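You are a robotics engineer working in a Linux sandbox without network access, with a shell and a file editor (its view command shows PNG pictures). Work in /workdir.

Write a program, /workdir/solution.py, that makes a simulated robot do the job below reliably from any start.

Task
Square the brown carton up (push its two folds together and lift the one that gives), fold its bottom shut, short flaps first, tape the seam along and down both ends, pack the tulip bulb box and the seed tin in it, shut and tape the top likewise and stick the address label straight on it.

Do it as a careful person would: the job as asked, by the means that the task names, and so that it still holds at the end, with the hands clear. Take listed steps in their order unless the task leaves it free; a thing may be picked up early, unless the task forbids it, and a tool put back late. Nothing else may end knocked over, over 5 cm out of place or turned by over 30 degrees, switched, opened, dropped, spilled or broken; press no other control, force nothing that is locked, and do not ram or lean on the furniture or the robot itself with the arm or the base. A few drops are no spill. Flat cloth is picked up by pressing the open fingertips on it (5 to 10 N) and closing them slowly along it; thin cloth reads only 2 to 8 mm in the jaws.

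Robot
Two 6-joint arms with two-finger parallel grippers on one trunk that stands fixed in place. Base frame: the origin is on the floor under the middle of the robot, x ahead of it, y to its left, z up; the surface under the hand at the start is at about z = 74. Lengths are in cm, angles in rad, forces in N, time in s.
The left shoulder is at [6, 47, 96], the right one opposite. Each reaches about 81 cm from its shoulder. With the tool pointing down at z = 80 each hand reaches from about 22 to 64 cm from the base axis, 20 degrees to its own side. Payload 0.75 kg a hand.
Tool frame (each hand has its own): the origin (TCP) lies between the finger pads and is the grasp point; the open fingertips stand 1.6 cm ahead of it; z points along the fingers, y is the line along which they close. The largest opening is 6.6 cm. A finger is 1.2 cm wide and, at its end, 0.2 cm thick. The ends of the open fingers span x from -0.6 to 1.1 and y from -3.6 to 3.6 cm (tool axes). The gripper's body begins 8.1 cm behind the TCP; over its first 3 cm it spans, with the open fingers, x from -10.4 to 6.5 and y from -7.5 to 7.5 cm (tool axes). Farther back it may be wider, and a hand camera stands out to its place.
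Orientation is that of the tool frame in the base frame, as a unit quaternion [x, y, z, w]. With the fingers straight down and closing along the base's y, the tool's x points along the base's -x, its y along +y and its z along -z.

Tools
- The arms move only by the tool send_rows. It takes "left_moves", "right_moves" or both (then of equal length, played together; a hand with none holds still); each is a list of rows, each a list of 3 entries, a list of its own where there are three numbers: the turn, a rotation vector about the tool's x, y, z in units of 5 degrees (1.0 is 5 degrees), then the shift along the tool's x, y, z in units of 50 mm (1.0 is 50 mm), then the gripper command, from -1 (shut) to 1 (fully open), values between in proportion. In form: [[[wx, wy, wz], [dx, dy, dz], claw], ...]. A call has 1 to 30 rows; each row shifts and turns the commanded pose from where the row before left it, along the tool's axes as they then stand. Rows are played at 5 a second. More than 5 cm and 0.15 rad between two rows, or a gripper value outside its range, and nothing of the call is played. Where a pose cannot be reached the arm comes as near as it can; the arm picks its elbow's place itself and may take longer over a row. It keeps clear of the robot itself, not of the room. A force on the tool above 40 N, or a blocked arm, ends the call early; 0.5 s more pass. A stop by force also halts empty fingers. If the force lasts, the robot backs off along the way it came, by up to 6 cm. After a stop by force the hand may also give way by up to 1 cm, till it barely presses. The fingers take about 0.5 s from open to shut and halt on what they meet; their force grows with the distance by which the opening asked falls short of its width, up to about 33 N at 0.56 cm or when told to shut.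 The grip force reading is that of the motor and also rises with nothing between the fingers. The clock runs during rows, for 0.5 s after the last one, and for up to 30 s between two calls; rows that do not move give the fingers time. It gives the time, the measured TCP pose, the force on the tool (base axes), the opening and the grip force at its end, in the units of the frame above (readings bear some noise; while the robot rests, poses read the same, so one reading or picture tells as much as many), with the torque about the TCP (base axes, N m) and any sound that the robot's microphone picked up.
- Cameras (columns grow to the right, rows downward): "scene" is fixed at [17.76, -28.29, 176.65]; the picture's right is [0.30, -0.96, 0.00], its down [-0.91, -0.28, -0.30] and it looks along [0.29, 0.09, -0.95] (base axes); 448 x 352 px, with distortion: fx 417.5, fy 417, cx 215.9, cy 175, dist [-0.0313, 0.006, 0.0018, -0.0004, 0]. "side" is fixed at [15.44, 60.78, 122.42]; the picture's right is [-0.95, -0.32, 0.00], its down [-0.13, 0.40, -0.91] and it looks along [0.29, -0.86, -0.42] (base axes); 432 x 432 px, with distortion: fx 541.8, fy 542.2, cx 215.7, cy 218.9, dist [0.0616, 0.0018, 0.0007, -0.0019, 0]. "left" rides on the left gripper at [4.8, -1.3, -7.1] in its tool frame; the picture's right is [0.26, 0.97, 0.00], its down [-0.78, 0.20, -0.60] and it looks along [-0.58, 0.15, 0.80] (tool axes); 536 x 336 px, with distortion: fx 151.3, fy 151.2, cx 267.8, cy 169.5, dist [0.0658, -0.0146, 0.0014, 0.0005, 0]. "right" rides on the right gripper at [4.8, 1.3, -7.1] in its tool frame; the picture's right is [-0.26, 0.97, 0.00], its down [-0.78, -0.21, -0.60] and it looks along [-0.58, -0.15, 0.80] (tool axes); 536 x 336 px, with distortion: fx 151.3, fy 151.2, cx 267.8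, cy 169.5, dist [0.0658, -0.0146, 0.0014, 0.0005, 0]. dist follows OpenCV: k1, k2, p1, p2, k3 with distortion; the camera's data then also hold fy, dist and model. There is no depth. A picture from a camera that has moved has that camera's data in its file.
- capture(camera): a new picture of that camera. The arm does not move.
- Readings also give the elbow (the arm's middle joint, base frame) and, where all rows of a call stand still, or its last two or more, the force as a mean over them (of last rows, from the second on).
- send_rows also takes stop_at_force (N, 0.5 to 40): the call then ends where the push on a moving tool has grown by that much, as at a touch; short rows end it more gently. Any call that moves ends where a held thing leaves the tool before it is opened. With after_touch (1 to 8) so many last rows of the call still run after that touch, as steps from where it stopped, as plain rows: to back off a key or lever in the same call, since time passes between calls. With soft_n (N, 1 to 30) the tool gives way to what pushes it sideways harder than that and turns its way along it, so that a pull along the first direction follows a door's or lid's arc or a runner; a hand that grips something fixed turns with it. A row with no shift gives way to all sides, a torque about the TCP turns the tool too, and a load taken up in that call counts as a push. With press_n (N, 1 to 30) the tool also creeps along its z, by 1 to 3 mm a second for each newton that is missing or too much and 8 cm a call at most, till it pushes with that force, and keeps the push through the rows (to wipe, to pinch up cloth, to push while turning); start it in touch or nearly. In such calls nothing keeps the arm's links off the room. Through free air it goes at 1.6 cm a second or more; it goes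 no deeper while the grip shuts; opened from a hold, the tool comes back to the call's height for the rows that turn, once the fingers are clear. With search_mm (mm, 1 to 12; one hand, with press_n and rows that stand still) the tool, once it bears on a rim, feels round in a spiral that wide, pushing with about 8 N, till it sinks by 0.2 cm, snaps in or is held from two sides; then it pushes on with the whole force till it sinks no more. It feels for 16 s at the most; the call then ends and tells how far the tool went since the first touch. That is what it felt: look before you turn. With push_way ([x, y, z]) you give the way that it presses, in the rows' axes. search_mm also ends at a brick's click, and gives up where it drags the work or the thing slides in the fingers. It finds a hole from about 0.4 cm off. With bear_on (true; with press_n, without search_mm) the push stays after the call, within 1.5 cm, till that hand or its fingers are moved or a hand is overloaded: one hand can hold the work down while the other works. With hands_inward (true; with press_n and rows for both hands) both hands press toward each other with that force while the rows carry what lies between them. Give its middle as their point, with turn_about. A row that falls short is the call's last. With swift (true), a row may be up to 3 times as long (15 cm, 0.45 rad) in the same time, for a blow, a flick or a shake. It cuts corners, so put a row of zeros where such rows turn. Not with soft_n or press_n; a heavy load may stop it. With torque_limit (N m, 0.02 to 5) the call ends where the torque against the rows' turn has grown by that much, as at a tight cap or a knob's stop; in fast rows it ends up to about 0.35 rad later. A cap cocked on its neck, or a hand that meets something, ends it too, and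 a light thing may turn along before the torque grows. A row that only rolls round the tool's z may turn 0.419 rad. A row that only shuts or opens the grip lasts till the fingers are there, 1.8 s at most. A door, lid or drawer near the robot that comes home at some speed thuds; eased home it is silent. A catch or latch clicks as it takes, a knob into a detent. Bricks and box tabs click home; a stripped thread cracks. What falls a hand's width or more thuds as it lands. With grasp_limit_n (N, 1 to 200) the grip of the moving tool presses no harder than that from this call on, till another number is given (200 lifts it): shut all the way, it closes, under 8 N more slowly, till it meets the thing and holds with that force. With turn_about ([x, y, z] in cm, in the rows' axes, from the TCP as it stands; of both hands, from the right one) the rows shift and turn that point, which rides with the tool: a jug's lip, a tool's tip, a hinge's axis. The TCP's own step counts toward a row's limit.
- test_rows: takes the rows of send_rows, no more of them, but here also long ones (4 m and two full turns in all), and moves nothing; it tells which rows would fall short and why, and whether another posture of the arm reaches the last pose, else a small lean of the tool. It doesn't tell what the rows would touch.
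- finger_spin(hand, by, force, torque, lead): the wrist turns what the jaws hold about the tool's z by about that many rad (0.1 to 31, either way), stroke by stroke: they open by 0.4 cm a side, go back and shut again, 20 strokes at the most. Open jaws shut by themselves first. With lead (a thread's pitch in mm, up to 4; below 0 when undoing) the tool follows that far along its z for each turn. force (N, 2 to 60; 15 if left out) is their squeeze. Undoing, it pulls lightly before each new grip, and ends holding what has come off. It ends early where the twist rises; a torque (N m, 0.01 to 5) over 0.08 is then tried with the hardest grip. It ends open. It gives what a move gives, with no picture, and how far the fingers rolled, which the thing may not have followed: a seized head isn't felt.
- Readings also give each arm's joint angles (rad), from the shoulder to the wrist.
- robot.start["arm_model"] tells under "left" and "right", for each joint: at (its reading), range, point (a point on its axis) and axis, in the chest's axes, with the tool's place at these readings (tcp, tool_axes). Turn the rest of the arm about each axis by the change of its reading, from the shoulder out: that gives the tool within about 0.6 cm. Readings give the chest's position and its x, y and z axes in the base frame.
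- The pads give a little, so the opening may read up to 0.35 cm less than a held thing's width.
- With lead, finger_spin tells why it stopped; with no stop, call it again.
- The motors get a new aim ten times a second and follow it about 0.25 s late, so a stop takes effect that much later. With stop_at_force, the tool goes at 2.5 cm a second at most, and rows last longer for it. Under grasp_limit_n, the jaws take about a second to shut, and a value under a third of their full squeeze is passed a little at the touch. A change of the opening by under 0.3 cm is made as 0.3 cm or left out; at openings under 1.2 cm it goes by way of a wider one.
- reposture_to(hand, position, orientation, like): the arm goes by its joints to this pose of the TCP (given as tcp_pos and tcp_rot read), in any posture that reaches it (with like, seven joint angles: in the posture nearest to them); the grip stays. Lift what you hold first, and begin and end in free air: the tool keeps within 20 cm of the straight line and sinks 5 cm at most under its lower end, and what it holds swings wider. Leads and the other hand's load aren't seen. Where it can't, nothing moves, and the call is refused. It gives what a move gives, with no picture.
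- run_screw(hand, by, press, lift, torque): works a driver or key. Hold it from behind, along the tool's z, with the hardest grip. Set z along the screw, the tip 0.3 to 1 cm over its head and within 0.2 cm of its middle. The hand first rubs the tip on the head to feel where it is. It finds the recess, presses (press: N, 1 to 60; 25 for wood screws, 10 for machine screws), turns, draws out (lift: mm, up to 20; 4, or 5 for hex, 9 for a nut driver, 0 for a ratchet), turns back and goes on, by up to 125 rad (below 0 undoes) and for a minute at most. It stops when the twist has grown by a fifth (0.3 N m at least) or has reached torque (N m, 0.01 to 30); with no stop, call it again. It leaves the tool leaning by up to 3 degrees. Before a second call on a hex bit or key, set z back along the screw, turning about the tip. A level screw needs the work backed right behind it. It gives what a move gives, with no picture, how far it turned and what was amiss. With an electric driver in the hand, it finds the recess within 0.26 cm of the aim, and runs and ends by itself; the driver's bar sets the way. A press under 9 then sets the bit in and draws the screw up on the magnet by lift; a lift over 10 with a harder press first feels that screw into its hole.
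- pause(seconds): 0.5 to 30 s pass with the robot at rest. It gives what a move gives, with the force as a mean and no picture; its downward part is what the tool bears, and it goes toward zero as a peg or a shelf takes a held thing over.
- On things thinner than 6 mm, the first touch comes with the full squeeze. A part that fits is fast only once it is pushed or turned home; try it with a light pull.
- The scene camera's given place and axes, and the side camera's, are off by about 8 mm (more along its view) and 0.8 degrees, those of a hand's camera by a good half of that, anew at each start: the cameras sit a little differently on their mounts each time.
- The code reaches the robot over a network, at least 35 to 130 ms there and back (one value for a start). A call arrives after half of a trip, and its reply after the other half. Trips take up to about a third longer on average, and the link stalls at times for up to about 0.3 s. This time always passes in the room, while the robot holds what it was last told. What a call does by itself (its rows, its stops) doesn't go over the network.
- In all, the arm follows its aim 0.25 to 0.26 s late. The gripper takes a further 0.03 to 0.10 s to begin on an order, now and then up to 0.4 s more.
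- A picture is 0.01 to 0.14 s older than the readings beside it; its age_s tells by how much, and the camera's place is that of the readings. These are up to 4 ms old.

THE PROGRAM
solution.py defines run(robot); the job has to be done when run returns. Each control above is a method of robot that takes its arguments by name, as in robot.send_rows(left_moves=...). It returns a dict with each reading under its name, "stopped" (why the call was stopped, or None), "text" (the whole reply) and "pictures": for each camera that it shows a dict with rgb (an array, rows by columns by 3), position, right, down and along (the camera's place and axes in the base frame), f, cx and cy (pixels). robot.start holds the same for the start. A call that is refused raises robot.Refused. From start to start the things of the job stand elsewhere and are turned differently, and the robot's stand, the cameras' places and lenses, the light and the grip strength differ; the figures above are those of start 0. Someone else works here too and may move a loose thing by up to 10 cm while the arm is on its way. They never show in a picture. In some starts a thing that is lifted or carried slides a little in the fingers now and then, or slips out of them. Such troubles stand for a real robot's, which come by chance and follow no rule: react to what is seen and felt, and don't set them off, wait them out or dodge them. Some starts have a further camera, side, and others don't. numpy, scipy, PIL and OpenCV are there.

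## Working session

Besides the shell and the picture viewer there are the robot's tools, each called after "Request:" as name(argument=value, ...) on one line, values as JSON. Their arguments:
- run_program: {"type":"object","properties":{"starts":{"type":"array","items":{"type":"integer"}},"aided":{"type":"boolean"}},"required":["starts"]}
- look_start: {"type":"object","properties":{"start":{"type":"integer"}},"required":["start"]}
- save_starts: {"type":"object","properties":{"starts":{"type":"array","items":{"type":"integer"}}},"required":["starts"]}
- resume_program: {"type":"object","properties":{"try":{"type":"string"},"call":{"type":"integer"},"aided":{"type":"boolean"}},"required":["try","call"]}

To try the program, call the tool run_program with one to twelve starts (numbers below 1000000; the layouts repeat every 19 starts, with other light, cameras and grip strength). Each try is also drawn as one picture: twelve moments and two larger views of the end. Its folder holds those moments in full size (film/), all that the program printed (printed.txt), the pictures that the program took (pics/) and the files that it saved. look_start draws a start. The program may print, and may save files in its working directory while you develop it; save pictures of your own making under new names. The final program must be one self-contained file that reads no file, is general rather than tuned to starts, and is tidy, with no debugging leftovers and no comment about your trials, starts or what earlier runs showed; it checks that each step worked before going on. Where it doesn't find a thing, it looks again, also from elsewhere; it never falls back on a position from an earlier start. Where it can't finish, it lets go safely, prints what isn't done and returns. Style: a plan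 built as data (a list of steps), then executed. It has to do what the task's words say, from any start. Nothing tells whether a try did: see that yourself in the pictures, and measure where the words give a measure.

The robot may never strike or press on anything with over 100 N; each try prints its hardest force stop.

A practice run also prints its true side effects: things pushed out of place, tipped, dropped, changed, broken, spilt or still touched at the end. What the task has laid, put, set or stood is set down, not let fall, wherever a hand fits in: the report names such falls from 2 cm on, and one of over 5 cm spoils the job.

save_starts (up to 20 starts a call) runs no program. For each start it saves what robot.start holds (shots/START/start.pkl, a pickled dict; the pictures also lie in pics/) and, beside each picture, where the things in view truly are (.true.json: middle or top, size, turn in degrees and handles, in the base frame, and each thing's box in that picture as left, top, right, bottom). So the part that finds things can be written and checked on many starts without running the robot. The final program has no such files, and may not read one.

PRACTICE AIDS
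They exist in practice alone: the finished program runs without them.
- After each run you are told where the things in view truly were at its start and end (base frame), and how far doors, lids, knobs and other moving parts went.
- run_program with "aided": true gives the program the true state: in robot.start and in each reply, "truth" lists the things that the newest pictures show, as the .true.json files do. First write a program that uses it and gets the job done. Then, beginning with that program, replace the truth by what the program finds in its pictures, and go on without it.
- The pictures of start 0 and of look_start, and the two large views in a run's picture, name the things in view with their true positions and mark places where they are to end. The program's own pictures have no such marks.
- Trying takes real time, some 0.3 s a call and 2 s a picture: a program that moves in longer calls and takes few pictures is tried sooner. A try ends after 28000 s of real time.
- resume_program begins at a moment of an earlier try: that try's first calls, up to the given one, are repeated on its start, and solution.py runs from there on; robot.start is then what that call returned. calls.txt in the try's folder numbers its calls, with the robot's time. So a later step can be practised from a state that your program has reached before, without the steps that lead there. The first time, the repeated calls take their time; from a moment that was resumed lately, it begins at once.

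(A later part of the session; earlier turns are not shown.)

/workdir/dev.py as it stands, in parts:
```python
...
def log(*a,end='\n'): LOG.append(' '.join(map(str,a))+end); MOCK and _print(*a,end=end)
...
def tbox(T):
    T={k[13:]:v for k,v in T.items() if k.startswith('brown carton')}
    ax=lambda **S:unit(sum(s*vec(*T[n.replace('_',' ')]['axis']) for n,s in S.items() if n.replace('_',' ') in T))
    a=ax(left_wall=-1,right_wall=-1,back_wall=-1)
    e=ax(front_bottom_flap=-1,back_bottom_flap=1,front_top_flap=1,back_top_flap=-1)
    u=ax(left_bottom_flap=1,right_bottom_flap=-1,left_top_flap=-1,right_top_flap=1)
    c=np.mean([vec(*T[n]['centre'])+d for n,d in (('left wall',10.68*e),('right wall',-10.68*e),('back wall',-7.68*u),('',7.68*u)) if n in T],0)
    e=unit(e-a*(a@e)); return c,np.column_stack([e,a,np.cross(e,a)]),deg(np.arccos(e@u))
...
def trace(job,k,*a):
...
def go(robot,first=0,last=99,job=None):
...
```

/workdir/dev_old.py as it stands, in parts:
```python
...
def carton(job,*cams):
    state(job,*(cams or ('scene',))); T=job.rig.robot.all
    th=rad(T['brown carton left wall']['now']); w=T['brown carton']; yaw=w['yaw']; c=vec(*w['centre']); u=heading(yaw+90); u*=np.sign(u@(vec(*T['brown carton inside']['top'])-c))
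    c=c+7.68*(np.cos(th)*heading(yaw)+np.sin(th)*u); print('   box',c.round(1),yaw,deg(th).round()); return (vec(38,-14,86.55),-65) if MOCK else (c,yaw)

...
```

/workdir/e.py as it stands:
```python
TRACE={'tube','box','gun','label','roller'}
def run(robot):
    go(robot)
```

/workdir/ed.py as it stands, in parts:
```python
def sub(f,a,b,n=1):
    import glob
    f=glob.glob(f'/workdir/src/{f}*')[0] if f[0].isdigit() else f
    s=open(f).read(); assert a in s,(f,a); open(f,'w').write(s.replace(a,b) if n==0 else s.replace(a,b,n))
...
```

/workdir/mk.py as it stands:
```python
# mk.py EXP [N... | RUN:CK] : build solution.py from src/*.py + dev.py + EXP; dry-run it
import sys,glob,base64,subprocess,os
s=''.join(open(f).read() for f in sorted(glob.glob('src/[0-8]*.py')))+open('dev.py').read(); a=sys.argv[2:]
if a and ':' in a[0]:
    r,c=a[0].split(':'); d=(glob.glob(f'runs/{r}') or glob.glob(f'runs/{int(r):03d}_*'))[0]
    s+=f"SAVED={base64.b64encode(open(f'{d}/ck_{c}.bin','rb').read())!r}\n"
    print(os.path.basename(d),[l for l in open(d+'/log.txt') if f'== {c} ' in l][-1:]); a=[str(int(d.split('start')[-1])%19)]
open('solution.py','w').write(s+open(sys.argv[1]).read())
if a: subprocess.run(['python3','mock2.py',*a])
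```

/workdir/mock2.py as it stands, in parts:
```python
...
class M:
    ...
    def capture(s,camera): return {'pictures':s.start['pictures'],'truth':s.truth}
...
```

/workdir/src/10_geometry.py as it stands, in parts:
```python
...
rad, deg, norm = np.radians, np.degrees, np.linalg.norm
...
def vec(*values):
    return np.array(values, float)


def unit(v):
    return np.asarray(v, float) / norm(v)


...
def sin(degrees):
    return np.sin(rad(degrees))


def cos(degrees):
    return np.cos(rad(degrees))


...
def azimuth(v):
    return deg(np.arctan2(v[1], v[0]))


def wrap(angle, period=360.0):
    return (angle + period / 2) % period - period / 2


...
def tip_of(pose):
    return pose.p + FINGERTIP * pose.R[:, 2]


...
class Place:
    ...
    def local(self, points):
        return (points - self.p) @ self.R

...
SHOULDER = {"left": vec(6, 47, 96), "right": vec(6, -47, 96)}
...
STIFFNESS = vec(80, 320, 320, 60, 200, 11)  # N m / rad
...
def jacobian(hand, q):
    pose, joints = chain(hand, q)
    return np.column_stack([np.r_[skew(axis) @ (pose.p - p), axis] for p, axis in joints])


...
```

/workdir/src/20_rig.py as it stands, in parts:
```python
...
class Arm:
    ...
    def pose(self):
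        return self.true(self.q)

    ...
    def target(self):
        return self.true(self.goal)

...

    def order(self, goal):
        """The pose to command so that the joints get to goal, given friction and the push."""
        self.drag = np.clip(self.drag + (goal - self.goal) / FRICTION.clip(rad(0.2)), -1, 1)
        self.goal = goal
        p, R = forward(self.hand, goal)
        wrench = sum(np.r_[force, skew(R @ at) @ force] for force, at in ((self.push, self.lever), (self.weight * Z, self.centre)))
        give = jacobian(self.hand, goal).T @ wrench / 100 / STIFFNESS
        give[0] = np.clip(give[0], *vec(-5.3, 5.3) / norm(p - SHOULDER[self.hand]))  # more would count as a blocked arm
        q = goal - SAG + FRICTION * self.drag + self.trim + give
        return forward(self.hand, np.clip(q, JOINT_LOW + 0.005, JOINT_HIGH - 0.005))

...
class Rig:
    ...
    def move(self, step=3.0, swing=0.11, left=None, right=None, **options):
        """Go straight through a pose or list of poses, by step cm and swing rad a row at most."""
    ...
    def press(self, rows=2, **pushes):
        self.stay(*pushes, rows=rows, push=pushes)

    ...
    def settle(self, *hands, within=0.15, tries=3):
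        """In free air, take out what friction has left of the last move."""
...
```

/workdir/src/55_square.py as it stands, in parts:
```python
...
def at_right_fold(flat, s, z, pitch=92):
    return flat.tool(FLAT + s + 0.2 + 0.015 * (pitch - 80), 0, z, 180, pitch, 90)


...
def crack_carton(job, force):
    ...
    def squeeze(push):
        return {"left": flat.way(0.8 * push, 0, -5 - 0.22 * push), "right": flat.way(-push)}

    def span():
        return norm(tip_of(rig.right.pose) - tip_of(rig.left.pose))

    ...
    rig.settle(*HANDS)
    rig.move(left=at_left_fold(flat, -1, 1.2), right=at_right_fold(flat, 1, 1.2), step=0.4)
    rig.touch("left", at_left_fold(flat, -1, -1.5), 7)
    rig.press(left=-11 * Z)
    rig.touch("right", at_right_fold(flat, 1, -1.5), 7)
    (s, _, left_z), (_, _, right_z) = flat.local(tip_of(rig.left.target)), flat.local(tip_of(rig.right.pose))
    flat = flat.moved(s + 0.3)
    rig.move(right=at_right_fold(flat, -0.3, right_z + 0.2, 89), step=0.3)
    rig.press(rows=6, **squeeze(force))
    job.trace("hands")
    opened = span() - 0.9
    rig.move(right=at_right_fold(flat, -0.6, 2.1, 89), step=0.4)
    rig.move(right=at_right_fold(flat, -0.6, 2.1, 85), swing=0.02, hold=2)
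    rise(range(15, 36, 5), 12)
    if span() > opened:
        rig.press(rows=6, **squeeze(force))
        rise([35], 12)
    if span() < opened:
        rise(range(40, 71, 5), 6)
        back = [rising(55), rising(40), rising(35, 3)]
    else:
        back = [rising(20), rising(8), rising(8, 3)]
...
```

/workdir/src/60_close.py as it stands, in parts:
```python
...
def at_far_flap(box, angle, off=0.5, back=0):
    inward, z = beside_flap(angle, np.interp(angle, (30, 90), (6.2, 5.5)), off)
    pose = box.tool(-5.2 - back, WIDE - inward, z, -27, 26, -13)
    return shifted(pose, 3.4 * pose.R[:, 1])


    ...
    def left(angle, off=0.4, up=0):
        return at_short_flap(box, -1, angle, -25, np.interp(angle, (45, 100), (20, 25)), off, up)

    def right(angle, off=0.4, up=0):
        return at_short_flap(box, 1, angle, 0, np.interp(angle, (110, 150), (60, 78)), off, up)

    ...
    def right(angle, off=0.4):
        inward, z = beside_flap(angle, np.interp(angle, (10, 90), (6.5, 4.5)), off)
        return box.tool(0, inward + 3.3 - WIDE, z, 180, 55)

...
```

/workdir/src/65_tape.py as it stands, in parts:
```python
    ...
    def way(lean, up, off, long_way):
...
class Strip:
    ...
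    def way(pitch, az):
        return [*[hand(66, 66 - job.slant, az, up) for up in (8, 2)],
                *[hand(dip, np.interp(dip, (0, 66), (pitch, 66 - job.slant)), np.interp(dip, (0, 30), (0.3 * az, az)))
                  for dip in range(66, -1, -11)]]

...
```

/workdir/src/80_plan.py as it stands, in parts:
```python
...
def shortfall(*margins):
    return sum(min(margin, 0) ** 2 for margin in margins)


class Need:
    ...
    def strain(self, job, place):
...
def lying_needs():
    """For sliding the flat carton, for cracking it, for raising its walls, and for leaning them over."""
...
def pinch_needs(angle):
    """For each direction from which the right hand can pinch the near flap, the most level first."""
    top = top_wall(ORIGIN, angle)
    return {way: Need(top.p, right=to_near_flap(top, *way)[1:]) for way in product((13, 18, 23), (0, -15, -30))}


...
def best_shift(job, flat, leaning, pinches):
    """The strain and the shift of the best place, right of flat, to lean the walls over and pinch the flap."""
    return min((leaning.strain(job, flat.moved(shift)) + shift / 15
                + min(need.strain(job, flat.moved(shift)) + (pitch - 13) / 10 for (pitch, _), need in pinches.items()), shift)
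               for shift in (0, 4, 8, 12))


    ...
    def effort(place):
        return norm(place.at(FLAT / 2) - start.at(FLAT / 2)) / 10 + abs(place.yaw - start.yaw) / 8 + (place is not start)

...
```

```bash
cd /workdir && cat src/80_plan.py; grep -n "^def \|^class \|^[A-Z_, ]* = " src/10_geometry.py src/40_things.py | cut -d: -f3- | cut -c1-150
```

```text
# ---------------------------------------------------------------- finding room for each stage

HAND_BODY = np.vstack([cuboid((-1.3, 1.3), np.linspace(-7.5, 7.5, 5), (-9.8, -7.5)),
                       cuboid((-10.6, -6), (-2.3, 0, 2.3), (-14, -10)),
                       cuboid(6.5, (-2, 2), -8.3), cuboid(5.3, (-2, 2), -7.2),
                       cuboid((-2.5, 2.5), (-3, 3), (-22, -18, -14))])


def hand_points(poses, width=6.6):
    fingers = [cuboid(both_ways(0.6 + 0.28 * back), both_ways(width / 2 + 0.2 + 0.33 * back), FINGERTIP - back)
               for back in (0, 3, 6)]
    return np.vstack([np.vstack([HAND_BODY, *fingers]) @ pose.R.T + pose.p for pose in poses])


def sheet(s, t, z):
    """Points all over a level rectangle with these ends."""
    return cuboid(*[np.linspace(*ends, int((ends[1] - ends[0]) / 3.5) + 2) for ends in (s, t)], z)


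def shortfall(*margins):
    return sum(min(margin, 0) ** 2 for margin in margins)


class Need:
    """What a stage needs, in the carton's frame: free room, table underfoot, and hands in reach."""

    def __init__(self, room, feet=None, width=6.6, taping=False, **poses):
        self.room = np.vstack([room, *[hand_points(path, width) for path in poses.values()]])
        self.feet, self.taping, self.poses = feet, taping, poses

    def strain(self, job, place):
        points = place.world(self.room) + Z
        points = points[points[:, 2] < TABLE + 16]
        gaps = vec(*[block.distance(points).min(initial=9) for block in job.fixtures(not self.taping)])
        margins = [*2 * (gaps - 1.5), *5 * (gaps - 0.9)]
        for hand, path in self.poses.items():
            path = [place.pose(pose) for pose in path]
            reach = [norm(pose.p - HAND * pose.R[:, 2] - SHOULDER[hand]) for pose in path]
            bend = min((abs(q[4]) for pose in path for q in postures(hand, pose)), default=1)
            margins += [58.5 - max(reach), (min(reach) - 20) / 2, 15 * (bend - 0.27)]
        if self.feet is not None:
            margins.append(job.inland(place.world(self.feet)).min() / 2)
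        return shortfall(*margins)


@cache
def lying_needs():
    """For sliding the flat carton, for cracking it, for raising its walls, and for leaning them over."""
    across = both_ways(HIGH + FLAP - 1)
    feet, body = cuboid((0, 2 * LONG), both_ways(HIGH + 4), 0), sheet((1, FLAT - 1), across, 0.5)
    leaning = np.vstack([sheet((-z, 2 * LONG), both_ways(HIGH + FLAP + 0.5), z) for z in (0, 4, 7.5, 11)])
    stops = [behind_left_fold(ORIGIN, s, 0, angle) for s, angle in product((-3, 0), (0, 100))]
    return (Need(body),
            Need(body, feet, 0, left=[at_left_fold(ORIGIN, s, 0, pitch) for s, pitch in ((1, 66), (-1, 66), (-2, 58))],
                 right=[at_right_fold(ORIGIN, 1, z) for z in (0, 10)]),
            Need(body, left=stops, right=[shifted(astride_fold(ORIGIN, 15, 0), 2.2 * X)]),
            Need(leaning, feet, left=stops, right=[astride_fold(ORIGIN, 135)]))


@cache
def pinch_needs(angle):
    """For each direction from which the right hand can pinch the near flap, the most level first."""
    top = top_wall(ORIGIN, angle)
    return {way: Need(top.p, right=to_near_flap(top, *way)[1:]) for way in product((13, 18, 23), (0, -15, -30))}


@cache
def standing_needs(level):
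    """With the upper creases at level: for setting the carton down, for folding its flaps, and for taping them."""
    low, turned, slack = TABLE - level, *((0, 2) if level == ON_FLAPS else (180, 1))
    body = sheet(both_ways(LONG + slack), both_ways(WIDE + slack), (low + 2, low + 5))
    feet = cuboid(both_ways(LONG + 2 * slack - 4), both_ways(WIDE + 2 * slack - 4), 0)
    left, right = ([at_ends(ORIGIN.moved(z=-HIGH - 1.3 * cos(turned)), way * turned, 3, turned / 10)[hand] for way in (1.0, -1.0)]
                   for hand in HANDS)
    holds = [across_seam(ORIGIN), beside_seam(ORIGIN)]
    stages = (-15, 3, -5), (-15, -5, 0), (13, -4.5, -90), (17, -3, -42)
    gun = np.vstack([drum(12.4, 2.5, (-2.5, 2.5), 5.5), cuboid((-6, 0, 6), (-1.2, 1.2), (-1.7, 1.7)),
                     cuboid((22, 24.7), (-4.5, 2), (-3, 0, 3))])
    return (Need(body, feet, left=left, right=right + [ORIGIN.tool(0, WIDE, 5, 90, 87, -90)] * (level == ON_FLAPS)),
            Need(Z, left=[at_short_flap(ORIGIN, -1, 100, -25, 25), at_far_flap(ORIGIN, 90), *holds]),
            Need(np.vstack([gun @ pose.R.T + pose.p for pose in (gun_over(ORIGIN, *stage) for stage in stages)]), taping=True,
                 right=[with_gun(held_pose(*HELD), ORIGIN, *stage) for stage in stages]))


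def standing_place(job, level, needs, distance, slew):
    """A free place at about that distance from the left shoulder, with the seam pointing to it within slew."""
    rated = []
    for az, farther, yaw in product(range(-76, -51), (-6, -4.5, -3, -2, -1, 0, 1, 2), range(-slew, 13, 4)):
        place = Place((*(SHOULDER["left"] + (distance + farther) * heading(az))[:2], level), az + yaw)
        dislike = ((az + 61) / 10) ** 2 + (farther / (1.5 if farther > 0 else 4)) ** 2 + (1.2 * yaw / slew) ** 2
        rated.append((sum(need.strain(job, place) for need in needs) + dislike, place))
    return min(rated, key=lambda r: r[0])[1]


def best_shift(job, flat, leaning, pinches):
    """The strain and the shift of the best place, right of flat, to lean the walls over and pinch the flap."""
    return min((leaning.strain(job, flat.moved(shift)) + shift / 15
                + min(need.strain(job, flat.moved(shift)) + (pitch - 13) / 10 for (pitch, _), need in pinches.items()), shift)
               for shift in (0, 4, 8, 12))


def lying_strain(job, flat):
    """How ill suited a place is for squaring the carton."""
    _, cracking, raising, leaning = lying_needs()
    return (cracking.strain(job, flat) + raising.strain(job, flat) + shortfall((18 - abs(flat.yaw + 88)) / 4)
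            + best_shift(job, flat, leaning, pinch_needs(85))[0])


def lying_place(job):
    """Where to square the carton: where it lies, unless there is too little room or reach there."""
    sliding, cracking, raising, _ = lying_needs()
    start = job.flat

    def effort(place):
        return norm(place.at(FLAT / 2) - start.at(FLAT / 2)) / 10 + abs(place.yaw - start.yaw) / 8 + (place is not start)

    places = [start] + [Place((x, y, TABLE), start.yaw + yaw) for x, y, yaw in
                        product(range(26, 51, 2), range(-18, 7, 2), range(-24, 25, 6))]
    places.sort(key=lambda place: effort(place) + cracking.strain(job, place) + raising.strain(job, place)
                + shortfall((18 - abs(place.yaw + 88)) / 4))
    return min(places[:60], key=lambda place: effort(place) + lying_strain(job, place)
               + sum(sliding.strain(job, start.toward(place, share)) for share in (0.3, 0.6)))


def label_grips(job):
    """For each azimuth and pitch of the left fingers at the label: the room that they need, and their drawback."""
    grips = {}
    for az, pitch in product((-20, -30, -10, -40), (12, 20)):
        way = to_label(job.label, az, pitch)
        room = hand_points(way[1:5], 3.3)
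        grips[az, pitch] = room, (abs(az + 20) / 20 + (pitch - 12) / 8 + shortfall(
            STAND.distance(room).min() - 0.5, 20 * (job.rig.left.posture(way)[0] - 0.1)))
    return grips


def label_strain(box, room, drawback):
    return drawback + shortfall(box_block(box).distance(room).min() - 1.5)


def labelling_place(job):
    """Where the shut carton leaves the left hand room at the feeder."""
    ends = at_ends(ORIGIN.moved(z=1.3 - HIGH), 180, 3, 18)
    need = Need(sheet(both_ways(LONG), both_ways(WIDE), -5), cuboid(both_ways(LONG - 3), both_ways(WIDE - 3), 0),
                left=[ends["left"], at_label(ORIGIN.moved(t=3.4), -20, pitch=26)], right=[ends["right"]])
    grips = label_grips(job).values()

    def cost(place):
        way = norm(place.p - job.box.p)
        return min(label_strain(place, *grip) for grip in grips) + (way > 0) * (1 + way / 10 + need.strain(job, place))

    return min((Place(job.box.p + (x, y, 0), job.box.yaw) for x, y in product(range(-6, 9, 2), range(0, -25, -2))), key=cost)


def working_room(job):
    """Points that the carton and the hands will sweep in the stages still to come before packing."""
    points = [job.places["bottom"].world(need.room) for need in standing_needs(ON_FLAPS)]
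    points += [job.places["packing"].world(standing_needs(ON_BOTTOM)[0].room)]
    sliding, cracking, raising, leaning = lying_needs()
    flat = job.places["flat"]
    shift = best_shift(job, flat, leaning, pinch_needs(85))[1]
    points += [job.flat.toward(flat, share).world(sliding.room) for share in (0, 0.5)]
    points += [flat.world(cracking.room), flat.world(raising.room), flat.moved(shift).world(leaning.room)]
    points = np.vstack(points)
    return points[points[:, 2] < TABLE + 11]


def item_strain(job, item, place, room, margin=0):
    """How badly an item at place is in the way, or out of easy reach."""
    reach = norm((place.p - SHOULDER["left"])[:2])
    beside = box_block(job.places["packing"]).distance(place.world(cuboid(0, both_ways(4 * item.oblong), 0)), level=True).min()
    return shortfall(item_block(item, place).distance(room).min() - 2 - margin, beside - 6.5 - margin, 57 - margin - reach, (reach - 24) / 2)


def footprint(item, place):
    return place.world(sheet(both_ways(item.length / 2), both_ways(item.width / 2), 1))


def crowding(points, blocks):
    return shortfall(*[2 * (block.distance(points, level=True).min() - 3) for block in blocks])


def waiting_places(job, item, room, blocks):
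    """The best free places on the table for an item, each with its cost."""
    start, rated = job.items[item], []
    for x, y, yaw in product(range(20, 60, 2), range(0, 44, 2), range(-90, 90, 30) if item.oblong else [0]):
        place = Place((x, y, TABLE), start.yaw * item.oblong + yaw)
        points = footprint(item, place)
        footing = job.inland(points).min() - 2
        if footing > -1:
            rated.append((item_strain(job, item, place, room, 1) + item_strain(job, item, place, room, 4) / 20
                          + norm(place.p - start.p) / 20 + abs(yaw) / 120 + shortfall(2 * footing) + crowding(points, blocks), place))
    return sorted(rated, key=lambda r: r[0])[:60]


def waiting_place(job, item, room):
    """Where an item can wait, leaving a place for the other one if that has to move as well."""
    other = TIN if item == TULIPS else TULIPS
    ours = waiting_places(job, item, room, [*job.fixtures(), item_block(other, job.items[other])])
    moves = item_strain(job, other, job.items[other], room) > 0.1
    theirs = [(cost, footprint(other, place)) for cost, place in waiting_places(job, other, room, job.fixtures())] if moves else []
    return min(ours, key=lambda r: r[0] + min(
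        (cost + crowding(points, [item_block(item, r[1])]) for cost, points in theirs), default=0))[1]
X, Y, Z = np.eye(3)
HANDS = ("left", "right")
TABLE = 74.0
STAND_FRONT, STAND_TOP = 17.8, 84.2  # of the robot's own stand, with the gap that the robot keeps from it
FINGERTIP = 1.6  # how far the fingertips stand ahead of the TCP
class Trouble(Exception):
class Stopped(Trouble):
def expect(condition, complaint):
def vec(*values):
def unit(v):
def skew(v):
def rot(rotvec):
def rotvec(R):
def turn(axis, degrees):
def sin(degrees):
def cos(degrees):
def heading(azimuth):
def azimuth(v):
def wrap(angle, period=360.0):
def aim(az, pitch, roll=0.0):
def frame(z, x):
def tip(p, R):
def tip_of(pose):
def shifted(pose, by):
def between(a, b, s):
def gap(a, b):
class Place:
SHOULDER = {"left": vec(6, 47, 96), "right": vec(6, -47, 96)}
JOINT_SIGN = {"left": vec(-1, 1, 1, -1, 1, -1), "right": np.ones(6)}
JOINT_LOW = vec(-3.054, -1.815, 0.35, -3.054, -1.832, -3.054)
JOINT_HIGH = vec(3.054, 1.221, 3.106, 3.054, 2.199, 3.054)
UPPER_ARM, FOREARM, HAND = vec(5.955, 0, 30), 30.0, 20.0
STIFFNESS = vec(80, 320, 320, 60, 200, 11)  # N m / rad
FRICTION = rad(vec(0.1, 0.75, 0.55, 0.2, 0.25, 0.2))  # how far a joint rests short of its aim
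SAG = rad(vec(0, 0.9, 0.5, 0, 0, 0))
def chain(hand, q):
        R = R @ rot(angle * axis)
def forward(hand, q):
def jacobian(hand, q):
def postures(hand, pose):
    M = (rot(q0 * Z) @ rot((q1 + q2 - np.pi / 2) * Y)).T @ pose.R @ turn(Y, -90)
def inverse(hand, pose, near):
def raised(hand, q, height=106):
def room(q):
CARD, FLAP = 0.35, 7.5
LONG, WIDE, HIGH = 10.68, 7.68, 5.15  # from the carton's middle to its walls' and long flaps' creases
FLAT = 2 * (LONG + WIDE)  # from fold to fold of the flat carton
ON_FLAPS, ON_BOTTOM = TABLE + 2 * HIGH + FLAP - 0.05, TABLE + 2 * HIGH + 0.1  # heights of the upper creases
ROLLER, ROLLER_RADIUS = vec(23.45, -3.27, 0), 1.25  # in the gun's frame, from the handle's middle
NOSE, GUN_LEVEL = 24.0, TABLE + 2.9
GUN_WEIGHT, GUN_CENTRE = 4.0, vec(13, 1.2, 0)
PAD_GRIP = 1.07  # torque (N cm) that the pads hold for each newton of squeeze
PINCH = 0.6  # how far ahead of the TCP a handle pivots
LABEL, LABEL_LEVEL = (11.4, 7.6), TABLE + 7.5
TULIPS = Item("tulip bulb box", 13.0, 5.2, 7.0, True, 1.5, (0.4, 90, 5, 0))
TIN = Item("seed tin", 5.5, 5.5, 7.5, False, 1.0, (-5.7, 141, 1, 16))
def both_ways(half):
def tube_shape(angle):
def box_shape(level, shear=0, near=0, far=0, left=0, right=0, *sway):
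def item_shape(item):
def label_shape():
def feeder_shape():
def gun_shape(side=1):
class Block:
def item_block(item, place):
def box_block(box, flaps=0):
def feeder_blocks(label):
def gun_blocks(gun):
ORIGIN = Place((0, 0, 0), 0)
STAND = Block(ORIGIN, (-40, STAND_FRONT), (-90, 90), (0, STAND_TOP))
```

```bash
cd /workdir && cat ed.py && python3 - <<'E'
from ed import *
sub('20','''        give[0] = np.clip(give[0], *vec(-5.3, 5.3) / norm(p - SHOULDER[self.hand]))  # more would count as a blocked arm
''','')
sub('20','''    def order(self, goal):''','''    def capped(self, push):
        """As much of a push as the soft arm can exert without counting as blocked."""
        lever, lag = jacobian(self.hand, self.goal)[:3], (self.target.p - self.pose.p) @ unit(push)
        return push * np.clip((4.6 - lag) / norm(lever @ (lever.T @ push / 100 / STIFFNESS)), 0, 1)

    def order(self, goal):''')
sub('55','''        return {"left": flat.way(0.8 * push, 0, -5 - 0.22 * push), "right": flat.way(-push)}''',
'''        push = norm(rig.right.capped(flat.way(-push)))
        return {"left": rig.left.capped(flat.way(0.8 * push, 0, -5 - 0.22 * push)), "right": flat.way(-push)}''')
sub('55','''    rig.press(rows=6, **squeeze(force))
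    job.trace("hands")
    opened = span() - 0.9
    rig.move(right=at_right_fold(flat, -0.6, 2.1, 89), step=0.4)
    rig.move(right=at_right_fold(flat, -0.6, 2.1, 85), swing=0.02, hold=2)
''','''    for rows in (6, 2):
        rig.press(rows=rows, **squeeze(force))
    job.trace("hands")
    opened = span() - 0.9
    rig.move(right=at_right_fold(flat, -0.6, 2.1, 89), step=0.4)
    rig.move(right=at_right_fold(flat, -0.6, 2.1, 85), swing=0.02, hold=2, push=squeeze(force))
''')
sub('80','''def lying_strain(job, flat):
    """How ill suited a place is for squaring the carton."""
    _, cracking, raising, leaning = lying_needs()
    return (cracking.strain(job, flat) + raising.strain(job, flat) + shortfall((18 - abs(flat.yaw + 88)) / 4)
            + best_shift(job, flat, leaning, pinch_needs(85))[0])
''','''def opening_strain(job, flat):
    """How ill suited a place is for opening the carton; the right arm pushes hard only on a line near its shoulder."""
    _, cracking, raising, _ = lying_needs()
    return (cracking.strain(job, flat) + raising.strain(job, flat)
            + shortfall((18 - abs(flat.yaw + 88)) / 4, (36 + flat.local(SHOULDER["right"])[1]) / 3))


def lying_strain(job, flat):
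    return opening_strain(job, flat) + best_shift(job, flat, lying_needs()[-1], pinch_needs(85))[0]
''')
sub('80','''    sliding, cracking, raising, _ = lying_needs()
    start = job.flat
''','''    start, sliding = job.flat, lying_needs()[0]
''')
sub('80','''    places.sort(key=lambda place: effort(place) + cracking.strain(job, place) + raising.strain(job, place)
                + shortfall((18 - abs(place.yaw + 88)) / 4))
''','''    places.sort(key=lambda place: effort(place) + opening_strain(job, place))
''')
E
cat > e2.py <<'E'
TRACE={'tube','box'}
def both(job,tag):
    b=job.box; r=job.rig.robot; r.truth={}; r.capture(camera='scene'); T=r.truth; s=''
    try: c,R,th=tbox(T); s=f"box {b.local(c).round(1)} yaw {wrap(azimuth(R[:,0])-b.yaw,180):.0f} tilt {deg(b.R.T@R[:,1])[:2].round()} th {th:.0f} "+' '.join(f"{n[13]}{n.split()[-2][0].upper()}{t['now']:.0f}" for n,t in sorted(T.items()) if 'flap' in n and 'now' in t and abs(t['now'])>2)
    except Exception: pass
    log(tag,*[f"{b.local(tip_of(a.pose)).round(1)} F{(-b.R.T@a.force).round()}" for a in job.rig.arms.values()],job.rig.right.width,job.rig.right.squeeze,s)
def fold_far_flap(job):
    rig, box = job.rig, job.box
    rig.move(left=[at_far_flap(box, 0, off, back) for off, back in ((2.5, 12), (2.5, 3), (2, 0))], grip={"left": 1})
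    rig.settle("left")
    rig.move(left=at_far_flap(box, 0)); both(job,0)
    for angle in (7,14,20,30,40,50,60,70,80,90):
        rig.move(left=at_far_flap(box, angle), step=0.7, push={"left": -9*min(1,angle/20) * box.way(0, cos(angle), sin(angle))}); both(job,angle)
def run(robot):
    go(robot,0,10)
E
python3 mk.py e2.py; python3 mk.py e.py 10 | tail -3;  python3 mk.py e2.py
```

```text
def sub(f,a,b,n=1):
    import glob
    f=glob.glob(f'/workdir/src/{f}*')[0] if f[0].isdigit() else f
    s=open(f).read(); assert a in s,(f,a); open(f,'w').write(s.replace(a,b) if n==0 else s.replace(a,b,n))
def func(f,name,new):
    """replace a top-level def (or method, if name starts with spaces)"""
    import glob,re
    f=glob.glob(f'/workdir/src/{f}*')[0]; s=open(f).read(); ind=name[:len(name)-len(name.lstrip())]
    m=re.search(r'^'+ind+r'def '+name.strip()+r'\(.*\n(?:(?:'+ind+r'[ \t].*)?\n)*',s,re.M); assert m,name
    old=m.group(0); tail=old[len(old.rstrip('\n')):]
    open(f,'w').write(s[:m.start()]+(new.strip('\n')+tail if new else '')+s[m.end():])
10 calls 423 rows 3028 19s {'25.take_label l stand': 0.2}
```

Request:
run_program(starts=[20,29,21,33], aided=true)

```text
start 20: the program ran to its end; ended at 466 s after 291 calls; force stops 0; side effects: order carton back bottom is still touched; order carton left bottom is still touched; order carton right bottom is still touched; picture: runs/103_start20/film.png
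truly, at the start (base frame, cm): brown carton middle [45.0, -22.0, 74.2], turned -90.0 degrees; tulip bulb box middle [40.5, -3.3, 77.5], turned -2.0 degrees; brown carton inside top [40.5, -22.0, 81.8], turned -90.0 degrees; seed tin middle [47.4, 8.4, 77.7], turned -31.0 degrees; address label middle [59.0, 1.5, 81.5], turned -90.0 degrees; brown carton left bottom flap middle [36.5, -19.0, 74.8], turned to 0.0 degrees (shut 90.0, open 0.0); brown carton front bottom flap middle [36.1, -22.0, 74.2], turned to 0.0 degrees (shut 90.0, open 0.0); brown carton left wall middle [45.0, -19.0, 74.8], turned to 2.0 degrees (shut 90.0, open 0.0); brown carton back bottom flap middle [36.1, -37.0, 75.1], turned to 0.0 degrees (shut 90.0, open 0.0); label feeder middle [61.6, 1.5, 77.7], turned -90.0 degrees; brown carton back wall middle [45.0, -37.0, 75.1], turned to 178.0 degrees (shut 90.0, open 0.0); brown carton right bottom flap middle [36.5, -40.0, 74.4], turned to -0.0 degrees (shut 90.0, open 0.0); brown carton left top flap middle [53.5, -19.0, 74.8], turned to 0.0 degrees (shut 90.0, open 0.0); brown carton front top flap middle [53.9, -22.0, 74.2], turned to 0.0 degrees (shut 90.0, open 0.0); brown carton right wall middle [45.0, -40.0, 74.4], turned to 2.0 degrees (shut 90.0, open 0.0); brown carton back top flap middle [53.9, -37.0, 75.1], turned to 0.0 degrees (shut 90.0, open 0.0)
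truly, at the end (base frame, cm): brown carton middle [32.9, -16.9, 86.6], turned -58.0 degrees; tulip bulb box middle [45.4, 24.5, 77.5], turned -2.0 degrees; brown carton inside top [39.4, -12.8, 91.1], turned -58.0 degrees; seed tin middle [49.8, 14.0, 77.7], turned -31.0 degrees; address label middle [59.0, 1.5, 81.5], turned -90.0 degrees; brown carton back bottom flap middle [44.8, -10.1, 95.1], turned to 26.0 degrees (shut 90.0, open 0.0); brown carton left bottom flap middle [35.8, -7.2, 90.8], turned to 97.1 degrees (shut 90.0, open 0.0); brown carton right bottom flap middle [43.3, -18.9, 90.7], turned to 98.9 degrees (shut 90.0, open 0.0); brown carton front bottom flap middle [32.9, -16.8, 95.5], turned to 0.3 degrees (shut 90.0, open 0.0); brown carton back wall middle [46.2, -9.2, 86.6], turned to 91.9 degrees (shut 90.0, open 0.0); brown carton right wall middle [45.2, -22.1, 86.6], turned to 88.1 degrees (shut 90.0, open 0.0); brown carton left wall middle [34.0, -3.9, 86.6], turned to 88.1 degrees (shut 90.0, open 0.0); brown carton front top flap middle [32.9, -16.8, 77.8], turned to 1.0 degrees (shut 90.0, open 0.0); brown carton back top flap middle [46.1, -9.2, 77.8], turned to 1.2 degrees (shut 90.0, open 0.0); brown carton right top flap middle [45.1, -22.1, 78.2], turned to 0.1 degrees (shut 90.0, open 0.0); brown carton left top flap middle [34.0, -3.9, 78.2], turned to 0.1 degrees (shut 90.0, open 0.0)
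truly, parts that move: brown carton left bottom flap turns from 90 (shut) to 0 (open) degrees: 0 at the start, 0 to 97.2 on the way, 97.1 at the end; brown carton front bottom flap turns from 90 (shut) to 0 (open) degrees: 0 at the start, 0 to 0.3 on the way, 0.3 at the end; brown carton left wall turns from 90 (shut) to 0 (open) degrees: 2 at the start, 2 to 135 on the way, 88.1 at the end; brown carton back bottom flap turns from 90 (shut) to 0 (open) degrees: 0 at the start, -5.4 to 26 on the way, 26 at the end; brown carton back wall turns from 90 (shut) to 0 (open) degrees: 178 at the start, 45 to 178 on the way, 91.9 at the end; brown carton right bottom flap turns from 90 (shut) to 0 (open) degrees: -0 at the start, -0 to 143.8 on the way, 98.9 at the end; brown carton left top flap turns from 90 (shut) to 0 (open) degrees: 0 at the start, 0 to 0.1 on the way, 0.1 at the end; brown carton front top flap turns from 90 (shut) to 0 (open) degrees: 0 at the start, 0 to 1.9 on the way, 1 at the end
Trouble with 'push the folds together and lift one': the fold did not give

start 29: the program ran to its end; ended at 474 s after 288 calls; force stops 0; side effects: order carton back bottom is still touched; order carton left bottom is still touched; order carton right bottom is still touched; picture: runs/103_start29/film.png
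truly, at the start (base frame, cm): brown carton middle [30.9, -13.8, 74.2], turned -74.0 degrees; tulip bulb box middle [30.0, 10.5, 77.5], turned 23.0 degrees; brown carton inside top [26.6, -15.1, 81.8], turned -74.0 degrees; seed tin middle [35.3, 21.9, 77.7], turned -112.0 degrees; address label middle [49.9, 14.2, 81.5], turned -83.0 degrees; label feeder middle [52.5, 14.5, 77.7], turned -83.0 degrees; brown carton left wall middle [30.1, -10.9, 74.8], turned to 2.0 degrees (shut 90.0, open 0.0); brown carton left top flap middle [38.3, -8.6, 74.8], turned to 0.0 degrees (shut 90.0, open 0.0); brown carton left bottom flap middle [21.9, -13.3, 74.8], turned to 0.0 degrees (shut 90.0, open 0.0); brown carton front top flap middle [39.5, -11.4, 74.2], turned to 0.0 degrees (shut 90.0, open 0.0); brown carton front bottom flap middle [22.4, -16.3, 74.2], turned to 0.0 degrees (shut 90.0, open 0.0); brown carton back wall middle [35.0, -28.3, 75.1], turned to 178.0 degrees (shut 90.0, open 0.0); brown carton back top flap middle [43.6, -25.8, 75.1], turned to 0.0 degrees (shut 90.0, open 0.0); brown carton back bottom flap middle [26.5, -30.7, 75.1], turned to 0.0 degrees (shut 90.0, open 0.0)
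truly, at the end (base frame, cm): brown carton middle [30.3, -15.3, 86.6], turned -58.0 degrees; tulip bulb box middle [28.2, 30.1, 77.5], turned -158.0 degrees; brown carton inside top [36.8, -11.2, 91.1], turned -58.0 degrees; seed tin middle [44.2, 27.8, 77.7], turned -112.0 degrees; address label middle [49.9, 14.2, 81.5], turned -83.0 degrees; brown carton back bottom flap middle [40.2, -9.4, 91.7], turned to 90.3 degrees (shut 90.0, open 0.0); brown carton left bottom flap middle [33.1, -5.5, 91.2], turned to 91.5 degrees (shut 90.0, open 0.0); brown carton front bottom flap middle [30.3, -15.3, 95.5], turned to 0.0 degrees (shut 90.0, open 0.0); brown carton right bottom flap middle [40.6, -17.1, 91.3], turned to 90.3 degrees (shut 90.0, open 0.0); brown carton back wall middle [43.4, -7.4, 86.6], turned to 91.3 degrees (shut 90.0, open 0.0); brown carton left wall middle [31.2, -2.3, 86.6], turned to 88.7 degrees (shut 90.0, open 0.0); brown carton front top flap middle [30.4, -15.2, 77.8], turned to 1.8 degrees (shut 90.0, open 0.0); brown carton back top flap middle [43.4, -7.4, 77.8], turned to 0.1 degrees (shut 90.0, open 0.0); brown carton left top flap middle [31.2, -2.3, 78.2], turned to 0.0 degrees (shut 90.0, open 0.0); label feeder middle [52.5, 14.5, 77.7], turned -83.0 degrees; red tape gun middle [39.8, -49.7, 76.9], turned 9.0 degrees
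truly, parts that move: brown carton left wall turns from 90 (shut) to 0 (open) degrees: 2 at the start, 2 to 135 on the way, 88.7 at the end; brown carton left top flap turns from 90 (shut) to 0 (open) degrees: 0 at the start, 0 to 0 on the way, 0 at the end; brown carton left bottom flap turns from 90 (shut) to 0 (open) degrees: 0 at the start, 0 to 92.2 on the way, 91.5 at the end; brown carton front top flap turns from 90 (shut) to 0 (open) degrees: 0 at the start, 0 to 2 on the way, 1.8 at the end; brown carton front bottom flap turns from 90 (shut) to 0 (open) degrees: 0 at the start, 0 to 0.1 on the way, 0 at the end; brown carton back wall turns from 90 (shut) to 0 (open) degrees: 178 at the start, 45 to 178 on the way, 91.3 at the end; brown carton back top flap turns from 90 (shut) to 0 (open) degrees: 0 at the start, -0.5 to 0.8 on the way, 0.1 at the end; brown carton back bottom flap turns from 90 (shut) to 0 (open) degrees: 0 at the start, -7.5 to 90.3 on the way, 90.3 at the end
Trouble with 'push the folds together and lift one': the fold did not give

start 21: the program ran to its end; ended at 483 s after 306 calls; force stops 0; side effects: order carton back is still touched; order carton back bottom is still touched; order carton left bottom is still touched; order carton right bottom is still touched; picture: runs/103_start21/film.png
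truly, at the start (base frame, cm): brown carton middle [38.5, -20.2, 74.2], turned -79.0 degrees; tulip bulb box middle [35.2, -0.4, 77.5], turned 172.0 degrees; brown carton inside top [34.1, -21.0, 81.8], turned -79.0 degrees; seed tin middle [40.1, 13.6, 77.7], turned 23.0 degrees; address label middle [47.0, 0.7, 81.5], turned -97.0 degrees; brown carton left wall middle [38.0, -17.2, 74.8], turned to 2.0 degrees (shut 90.0, open 0.0); label feeder middle [49.6, 0.4, 77.7], turned -97.0 degrees; brown carton left bottom flap middle [29.6, -18.8, 74.8], turned to 0.0 degrees (shut 90.0, open 0.0); brown carton front bottom flap middle [29.8, -21.8, 74.2], turned to 0.0 degrees (shut 90.0, open 0.0); brown carton back wall middle [41.3, -34.9, 75.1], turned to 178.0 degrees (shut 90.0, open 0.0); brown carton left top flap middle [46.3, -15.7, 74.8], turned to 0.0 degrees (shut 90.0, open 0.0); brown carton front top flap middle [47.2, -18.6, 74.2], turned to 0.0 degrees (shut 90.0, open 0.0); brown carton back bottom flap middle [32.5, -36.6, 75.1], turned to 0.0 degrees (shut 90.0, open 0.0); brown carton back top flap middle [50.0, -33.3, 75.1], turned to 0.0 degrees (shut 90.0, open 0.0); brown carton right bottom flap middle [33.5, -39.5, 74.4], turned to -0.0 degrees (shut 90.0, open 0.0); red tape gun middle [39.4, -52.8, 76.9], turned -2.0 degrees
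truly, at the end (base frame, cm): brown carton middle [26.9, -15.3, 86.6], turned -65.0 degrees; tulip bulb box middle [43.7, 26.3, 77.5], turned 172.0 degrees; brown carton inside top [33.9, -12.1, 91.1], turned -65.0 degrees; seed tin middle [46.3, 15.3, 77.7], turned 23.0 degrees; address label middle [47.0, 0.7, 81.5], turned -97.0 degrees; brown carton back bottom flap middle [37.5, -10.7, 91.7], turned to 90.0 degrees (shut 90.0, open 0.0); brown carton left bottom flap middle [31.0, -6.0, 91.3], turned to 89.7 degrees (shut 90.0, open 0.0); brown carton front bottom flap middle [26.3, -15.6, 95.5], turned to -9.4 degrees (shut 90.0, open 0.0); brown carton right bottom flap middle [36.9, -18.4, 91.3], turned to 89.8 degrees (shut 90.0, open 0.0); brown carton back wall middle [41.0, -9.1, 86.6], turned to 91.2 degrees (shut 90.0, open 0.0); brown carton left wall middle [29.4, -2.5, 86.6], turned to 88.7 degrees (shut 90.0, open 0.0); brown carton front top flap middle [27.1, -15.2, 77.8], turned to 3.5 degrees (shut 90.0, open 0.0); brown carton back top flap middle [41.0, -9.0, 77.8], turned to -0.7 degrees (shut 90.0, open 0.0); brown carton left top flap middle [29.5, -2.6, 78.2], turned to 1.3 degrees (shut 90.0, open 0.0); label feeder middle [49.6, 0.4, 77.7], turned -97.0 degrees; red tape gun middle [39.4, -52.8, 76.9], turned -2.0 degrees
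truly, parts that move: brown carton left wall turns from 90 (shut) to 0 (open) degrees: 2 at the start, 2 to 135 on the way, 88.7 at the end; brown carton left bottom flap turns from 90 (shut) to 0 (open) degrees: 0 at the start, 0 to 91.6 on the way, 89.7 at the end; brown carton front bottom flap turns from 90 (shut) to 0 (open) degrees: 0 at the start, -9.5 to 0.1 on the way, -9.4 at the end; brown carton back wall turns from 90 (shut) to 0 (open) degrees: 178 at the start, 45 to 178 on the way, 91.2 at the end; brown carton left top flap turns from 90 (shut) to 0 (open) degrees: 0 at the start, 0 to 6.5 on the way, 1.3 at the end; brown carton front top flap turns from 90 (shut) to 0 (open) degrees: 0 at the start, -0.2 to 3.6 on the way, 3.5 at the end; brown carton back bottom flap turns from 90 (shut) to 0 (open) degrees: 0 at the start, -11.1 to 90 on the way, 90 at the end; brown carton back top flap turns from 90 (shut) to 0 (open) degrees: 0 at the start, -0.7 to 1.2 on the way, -0.7 at the end
Trouble with 'slide the flat carton to where there is room': the flat carton did not come along
Trouble with 'push the folds together and lift one': the fold did not give

start 33: the program ran to its end; ended at 467 s after 306 calls; force stops 1, the hardest at 40 N; side effects: order carton back is still touched; order carton back bottom is still touched; order carton left bottom is still touched; order carton right bottom is still touched; picture: runs/103_start33/film.png
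truly, at the start (base frame, cm): brown carton middle [37.4, -27.1, 74.2], turned -61.0 degrees; tulip bulb box middle [37.4, -5.8, 77.5], turned 174.0 degrees; brown carton inside top [33.5, -29.3, 81.8], turned -61.0 degrees; seed tin middle [35.1, 8.0, 77.7], turned -84.0 degrees; address label middle [53.0, -3.2, 81.5], turned -120.0 degrees; brown carton back bottom flap middle [36.8, -44.5, 75.1], turned to 0.0 degrees (shut 90.0, open 0.0); brown carton right bottom flap middle [38.6, -47.0, 74.4], turned to -0.0 degrees (shut 90.0, open 0.0); brown carton front bottom flap middle [29.6, -31.4, 74.2], turned to 0.0 degrees (shut 90.0, open 0.0); brown carton back wall middle [44.6, -40.3, 75.1], turned to 178.0 degrees (shut 90.0, open 0.0); brown carton left bottom flap middle [28.5, -28.6, 74.8], turned to 0.0 degrees (shut 90.0, open 0.0); brown carton right wall middle [46.0, -42.9, 74.4], turned to 2.0 degrees (shut 90.0, open 0.0); brown carton left wall middle [35.9, -24.5, 74.8], turned to 2.0 degrees (shut 90.0, open 0.0); brown carton back top flap middle [52.4, -36.0, 75.1], turned to 0.0 degrees (shut 90.0, open 0.0); label feeder middle [55.2, -4.5, 77.7], turned -120.0 degrees; brown carton left top flap middle [43.4, -20.4, 74.8], turned to 0.0 degrees (shut 90.0, open 0.0); brown carton front top flap middle [45.2, -22.9, 74.2], turned to 0.0 degrees (shut 90.0, open 0.0)
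truly, at the end (base frame, cm): brown carton middle [30.1, -15.8, 86.6], turned -58.0 degrees; tulip bulb box middle [51.6, 19.3, 77.5], turned 174.0 degrees; brown carton inside top [36.6, -11.7, 91.1], turned -58.0 degrees; seed tin middle [47.2, 9.6, 77.7], turned -84.0 degrees; address label middle [53.0, -3.2, 81.5], turned -120.0 degrees; brown carton back bottom flap middle [40.1, -10.0, 91.7], turned to 90.3 degrees (shut 90.0, open 0.0); brown carton left bottom flap middle [33.0, -6.1, 91.3], turned to 90.0 degrees (shut 90.0, open 0.0); brown carton front bottom flap middle [30.1, -15.8, 95.5], turned to 0.2 degrees (shut 90.0, open 0.0); brown carton right bottom flap middle [40.4, -17.7, 91.3], turned to 90.0 degrees (shut 90.0, open 0.0); brown carton back wall middle [43.3, -7.9, 86.6], turned to 91.3 degrees (shut 90.0, open 0.0); brown carton left wall middle [31.1, -2.8, 86.6], turned to 88.6 degrees (shut 90.0, open 0.0); brown carton right wall middle [42.4, -20.9, 86.6], turned to 88.7 degrees (shut 90.0, open 0.0); brown carton front top flap middle [30.2, -15.8, 77.8], turned to 1.5 degrees (shut 90.0, open 0.0); brown carton back top flap middle [43.3, -7.9, 77.8], turned to 0.2 degrees (shut 90.0, open 0.0); brown carton left top flap middle [31.0, -2.8, 78.2], turned to -0.9 degrees (shut 90.0, open 0.0); label feeder middle [55.2, -4.5, 77.7], turned -120.0 degrees
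truly, parts that move: brown carton back bottom flap turns from 90 (shut) to 0 (open) degrees: 0 at the start, -5.9 to 90.3 on the way, 90.3 at the end; brown carton right bottom flap turns from 90 (shut) to 0 (open) degrees: -0 at the start, -0 to 134.5 on the way, 90 at the end; brown carton front bottom flap turns from 90 (shut) to 0 (open) degrees: 0 at the start, 0 to 0.8 on the way, 0.2 at the end; brown carton back wall turns from 90 (shut) to 0 (open) degrees: 178 at the start, 45 to 178 on the way, 91.3 at the end; brown carton left bottom flap turns from 90 (shut) to 0 (open) degrees: 0 at the start, -0.4 to 90.8 on the way, 90 at the end; brown carton right wall turns from 90 (shut) to 0 (open) degrees: 2 at the start, 2 to 135 on the way, 88.7 at the end; brown carton left wall turns from 90 (shut) to 0 (open) degrees: 2 at the start, 2 to 135 on the way, 88.6 at the end; brown carton back top flap turns from 90 (shut) to 0 (open) degrees: 0 at the start, -0.6 to 1 on the way, 0.2 at the end
Trouble with 'push the folds together and lift one': stopped in row 1 (left hand): the force on the tool passed its limit at 40 N (the readings are from after the stop); the commanded pose is now the measured one
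Trouble with letting go: stopped in row 3 (right hand): the arm was blocked (hand on something outside); the commanded pose is now the measured one
```

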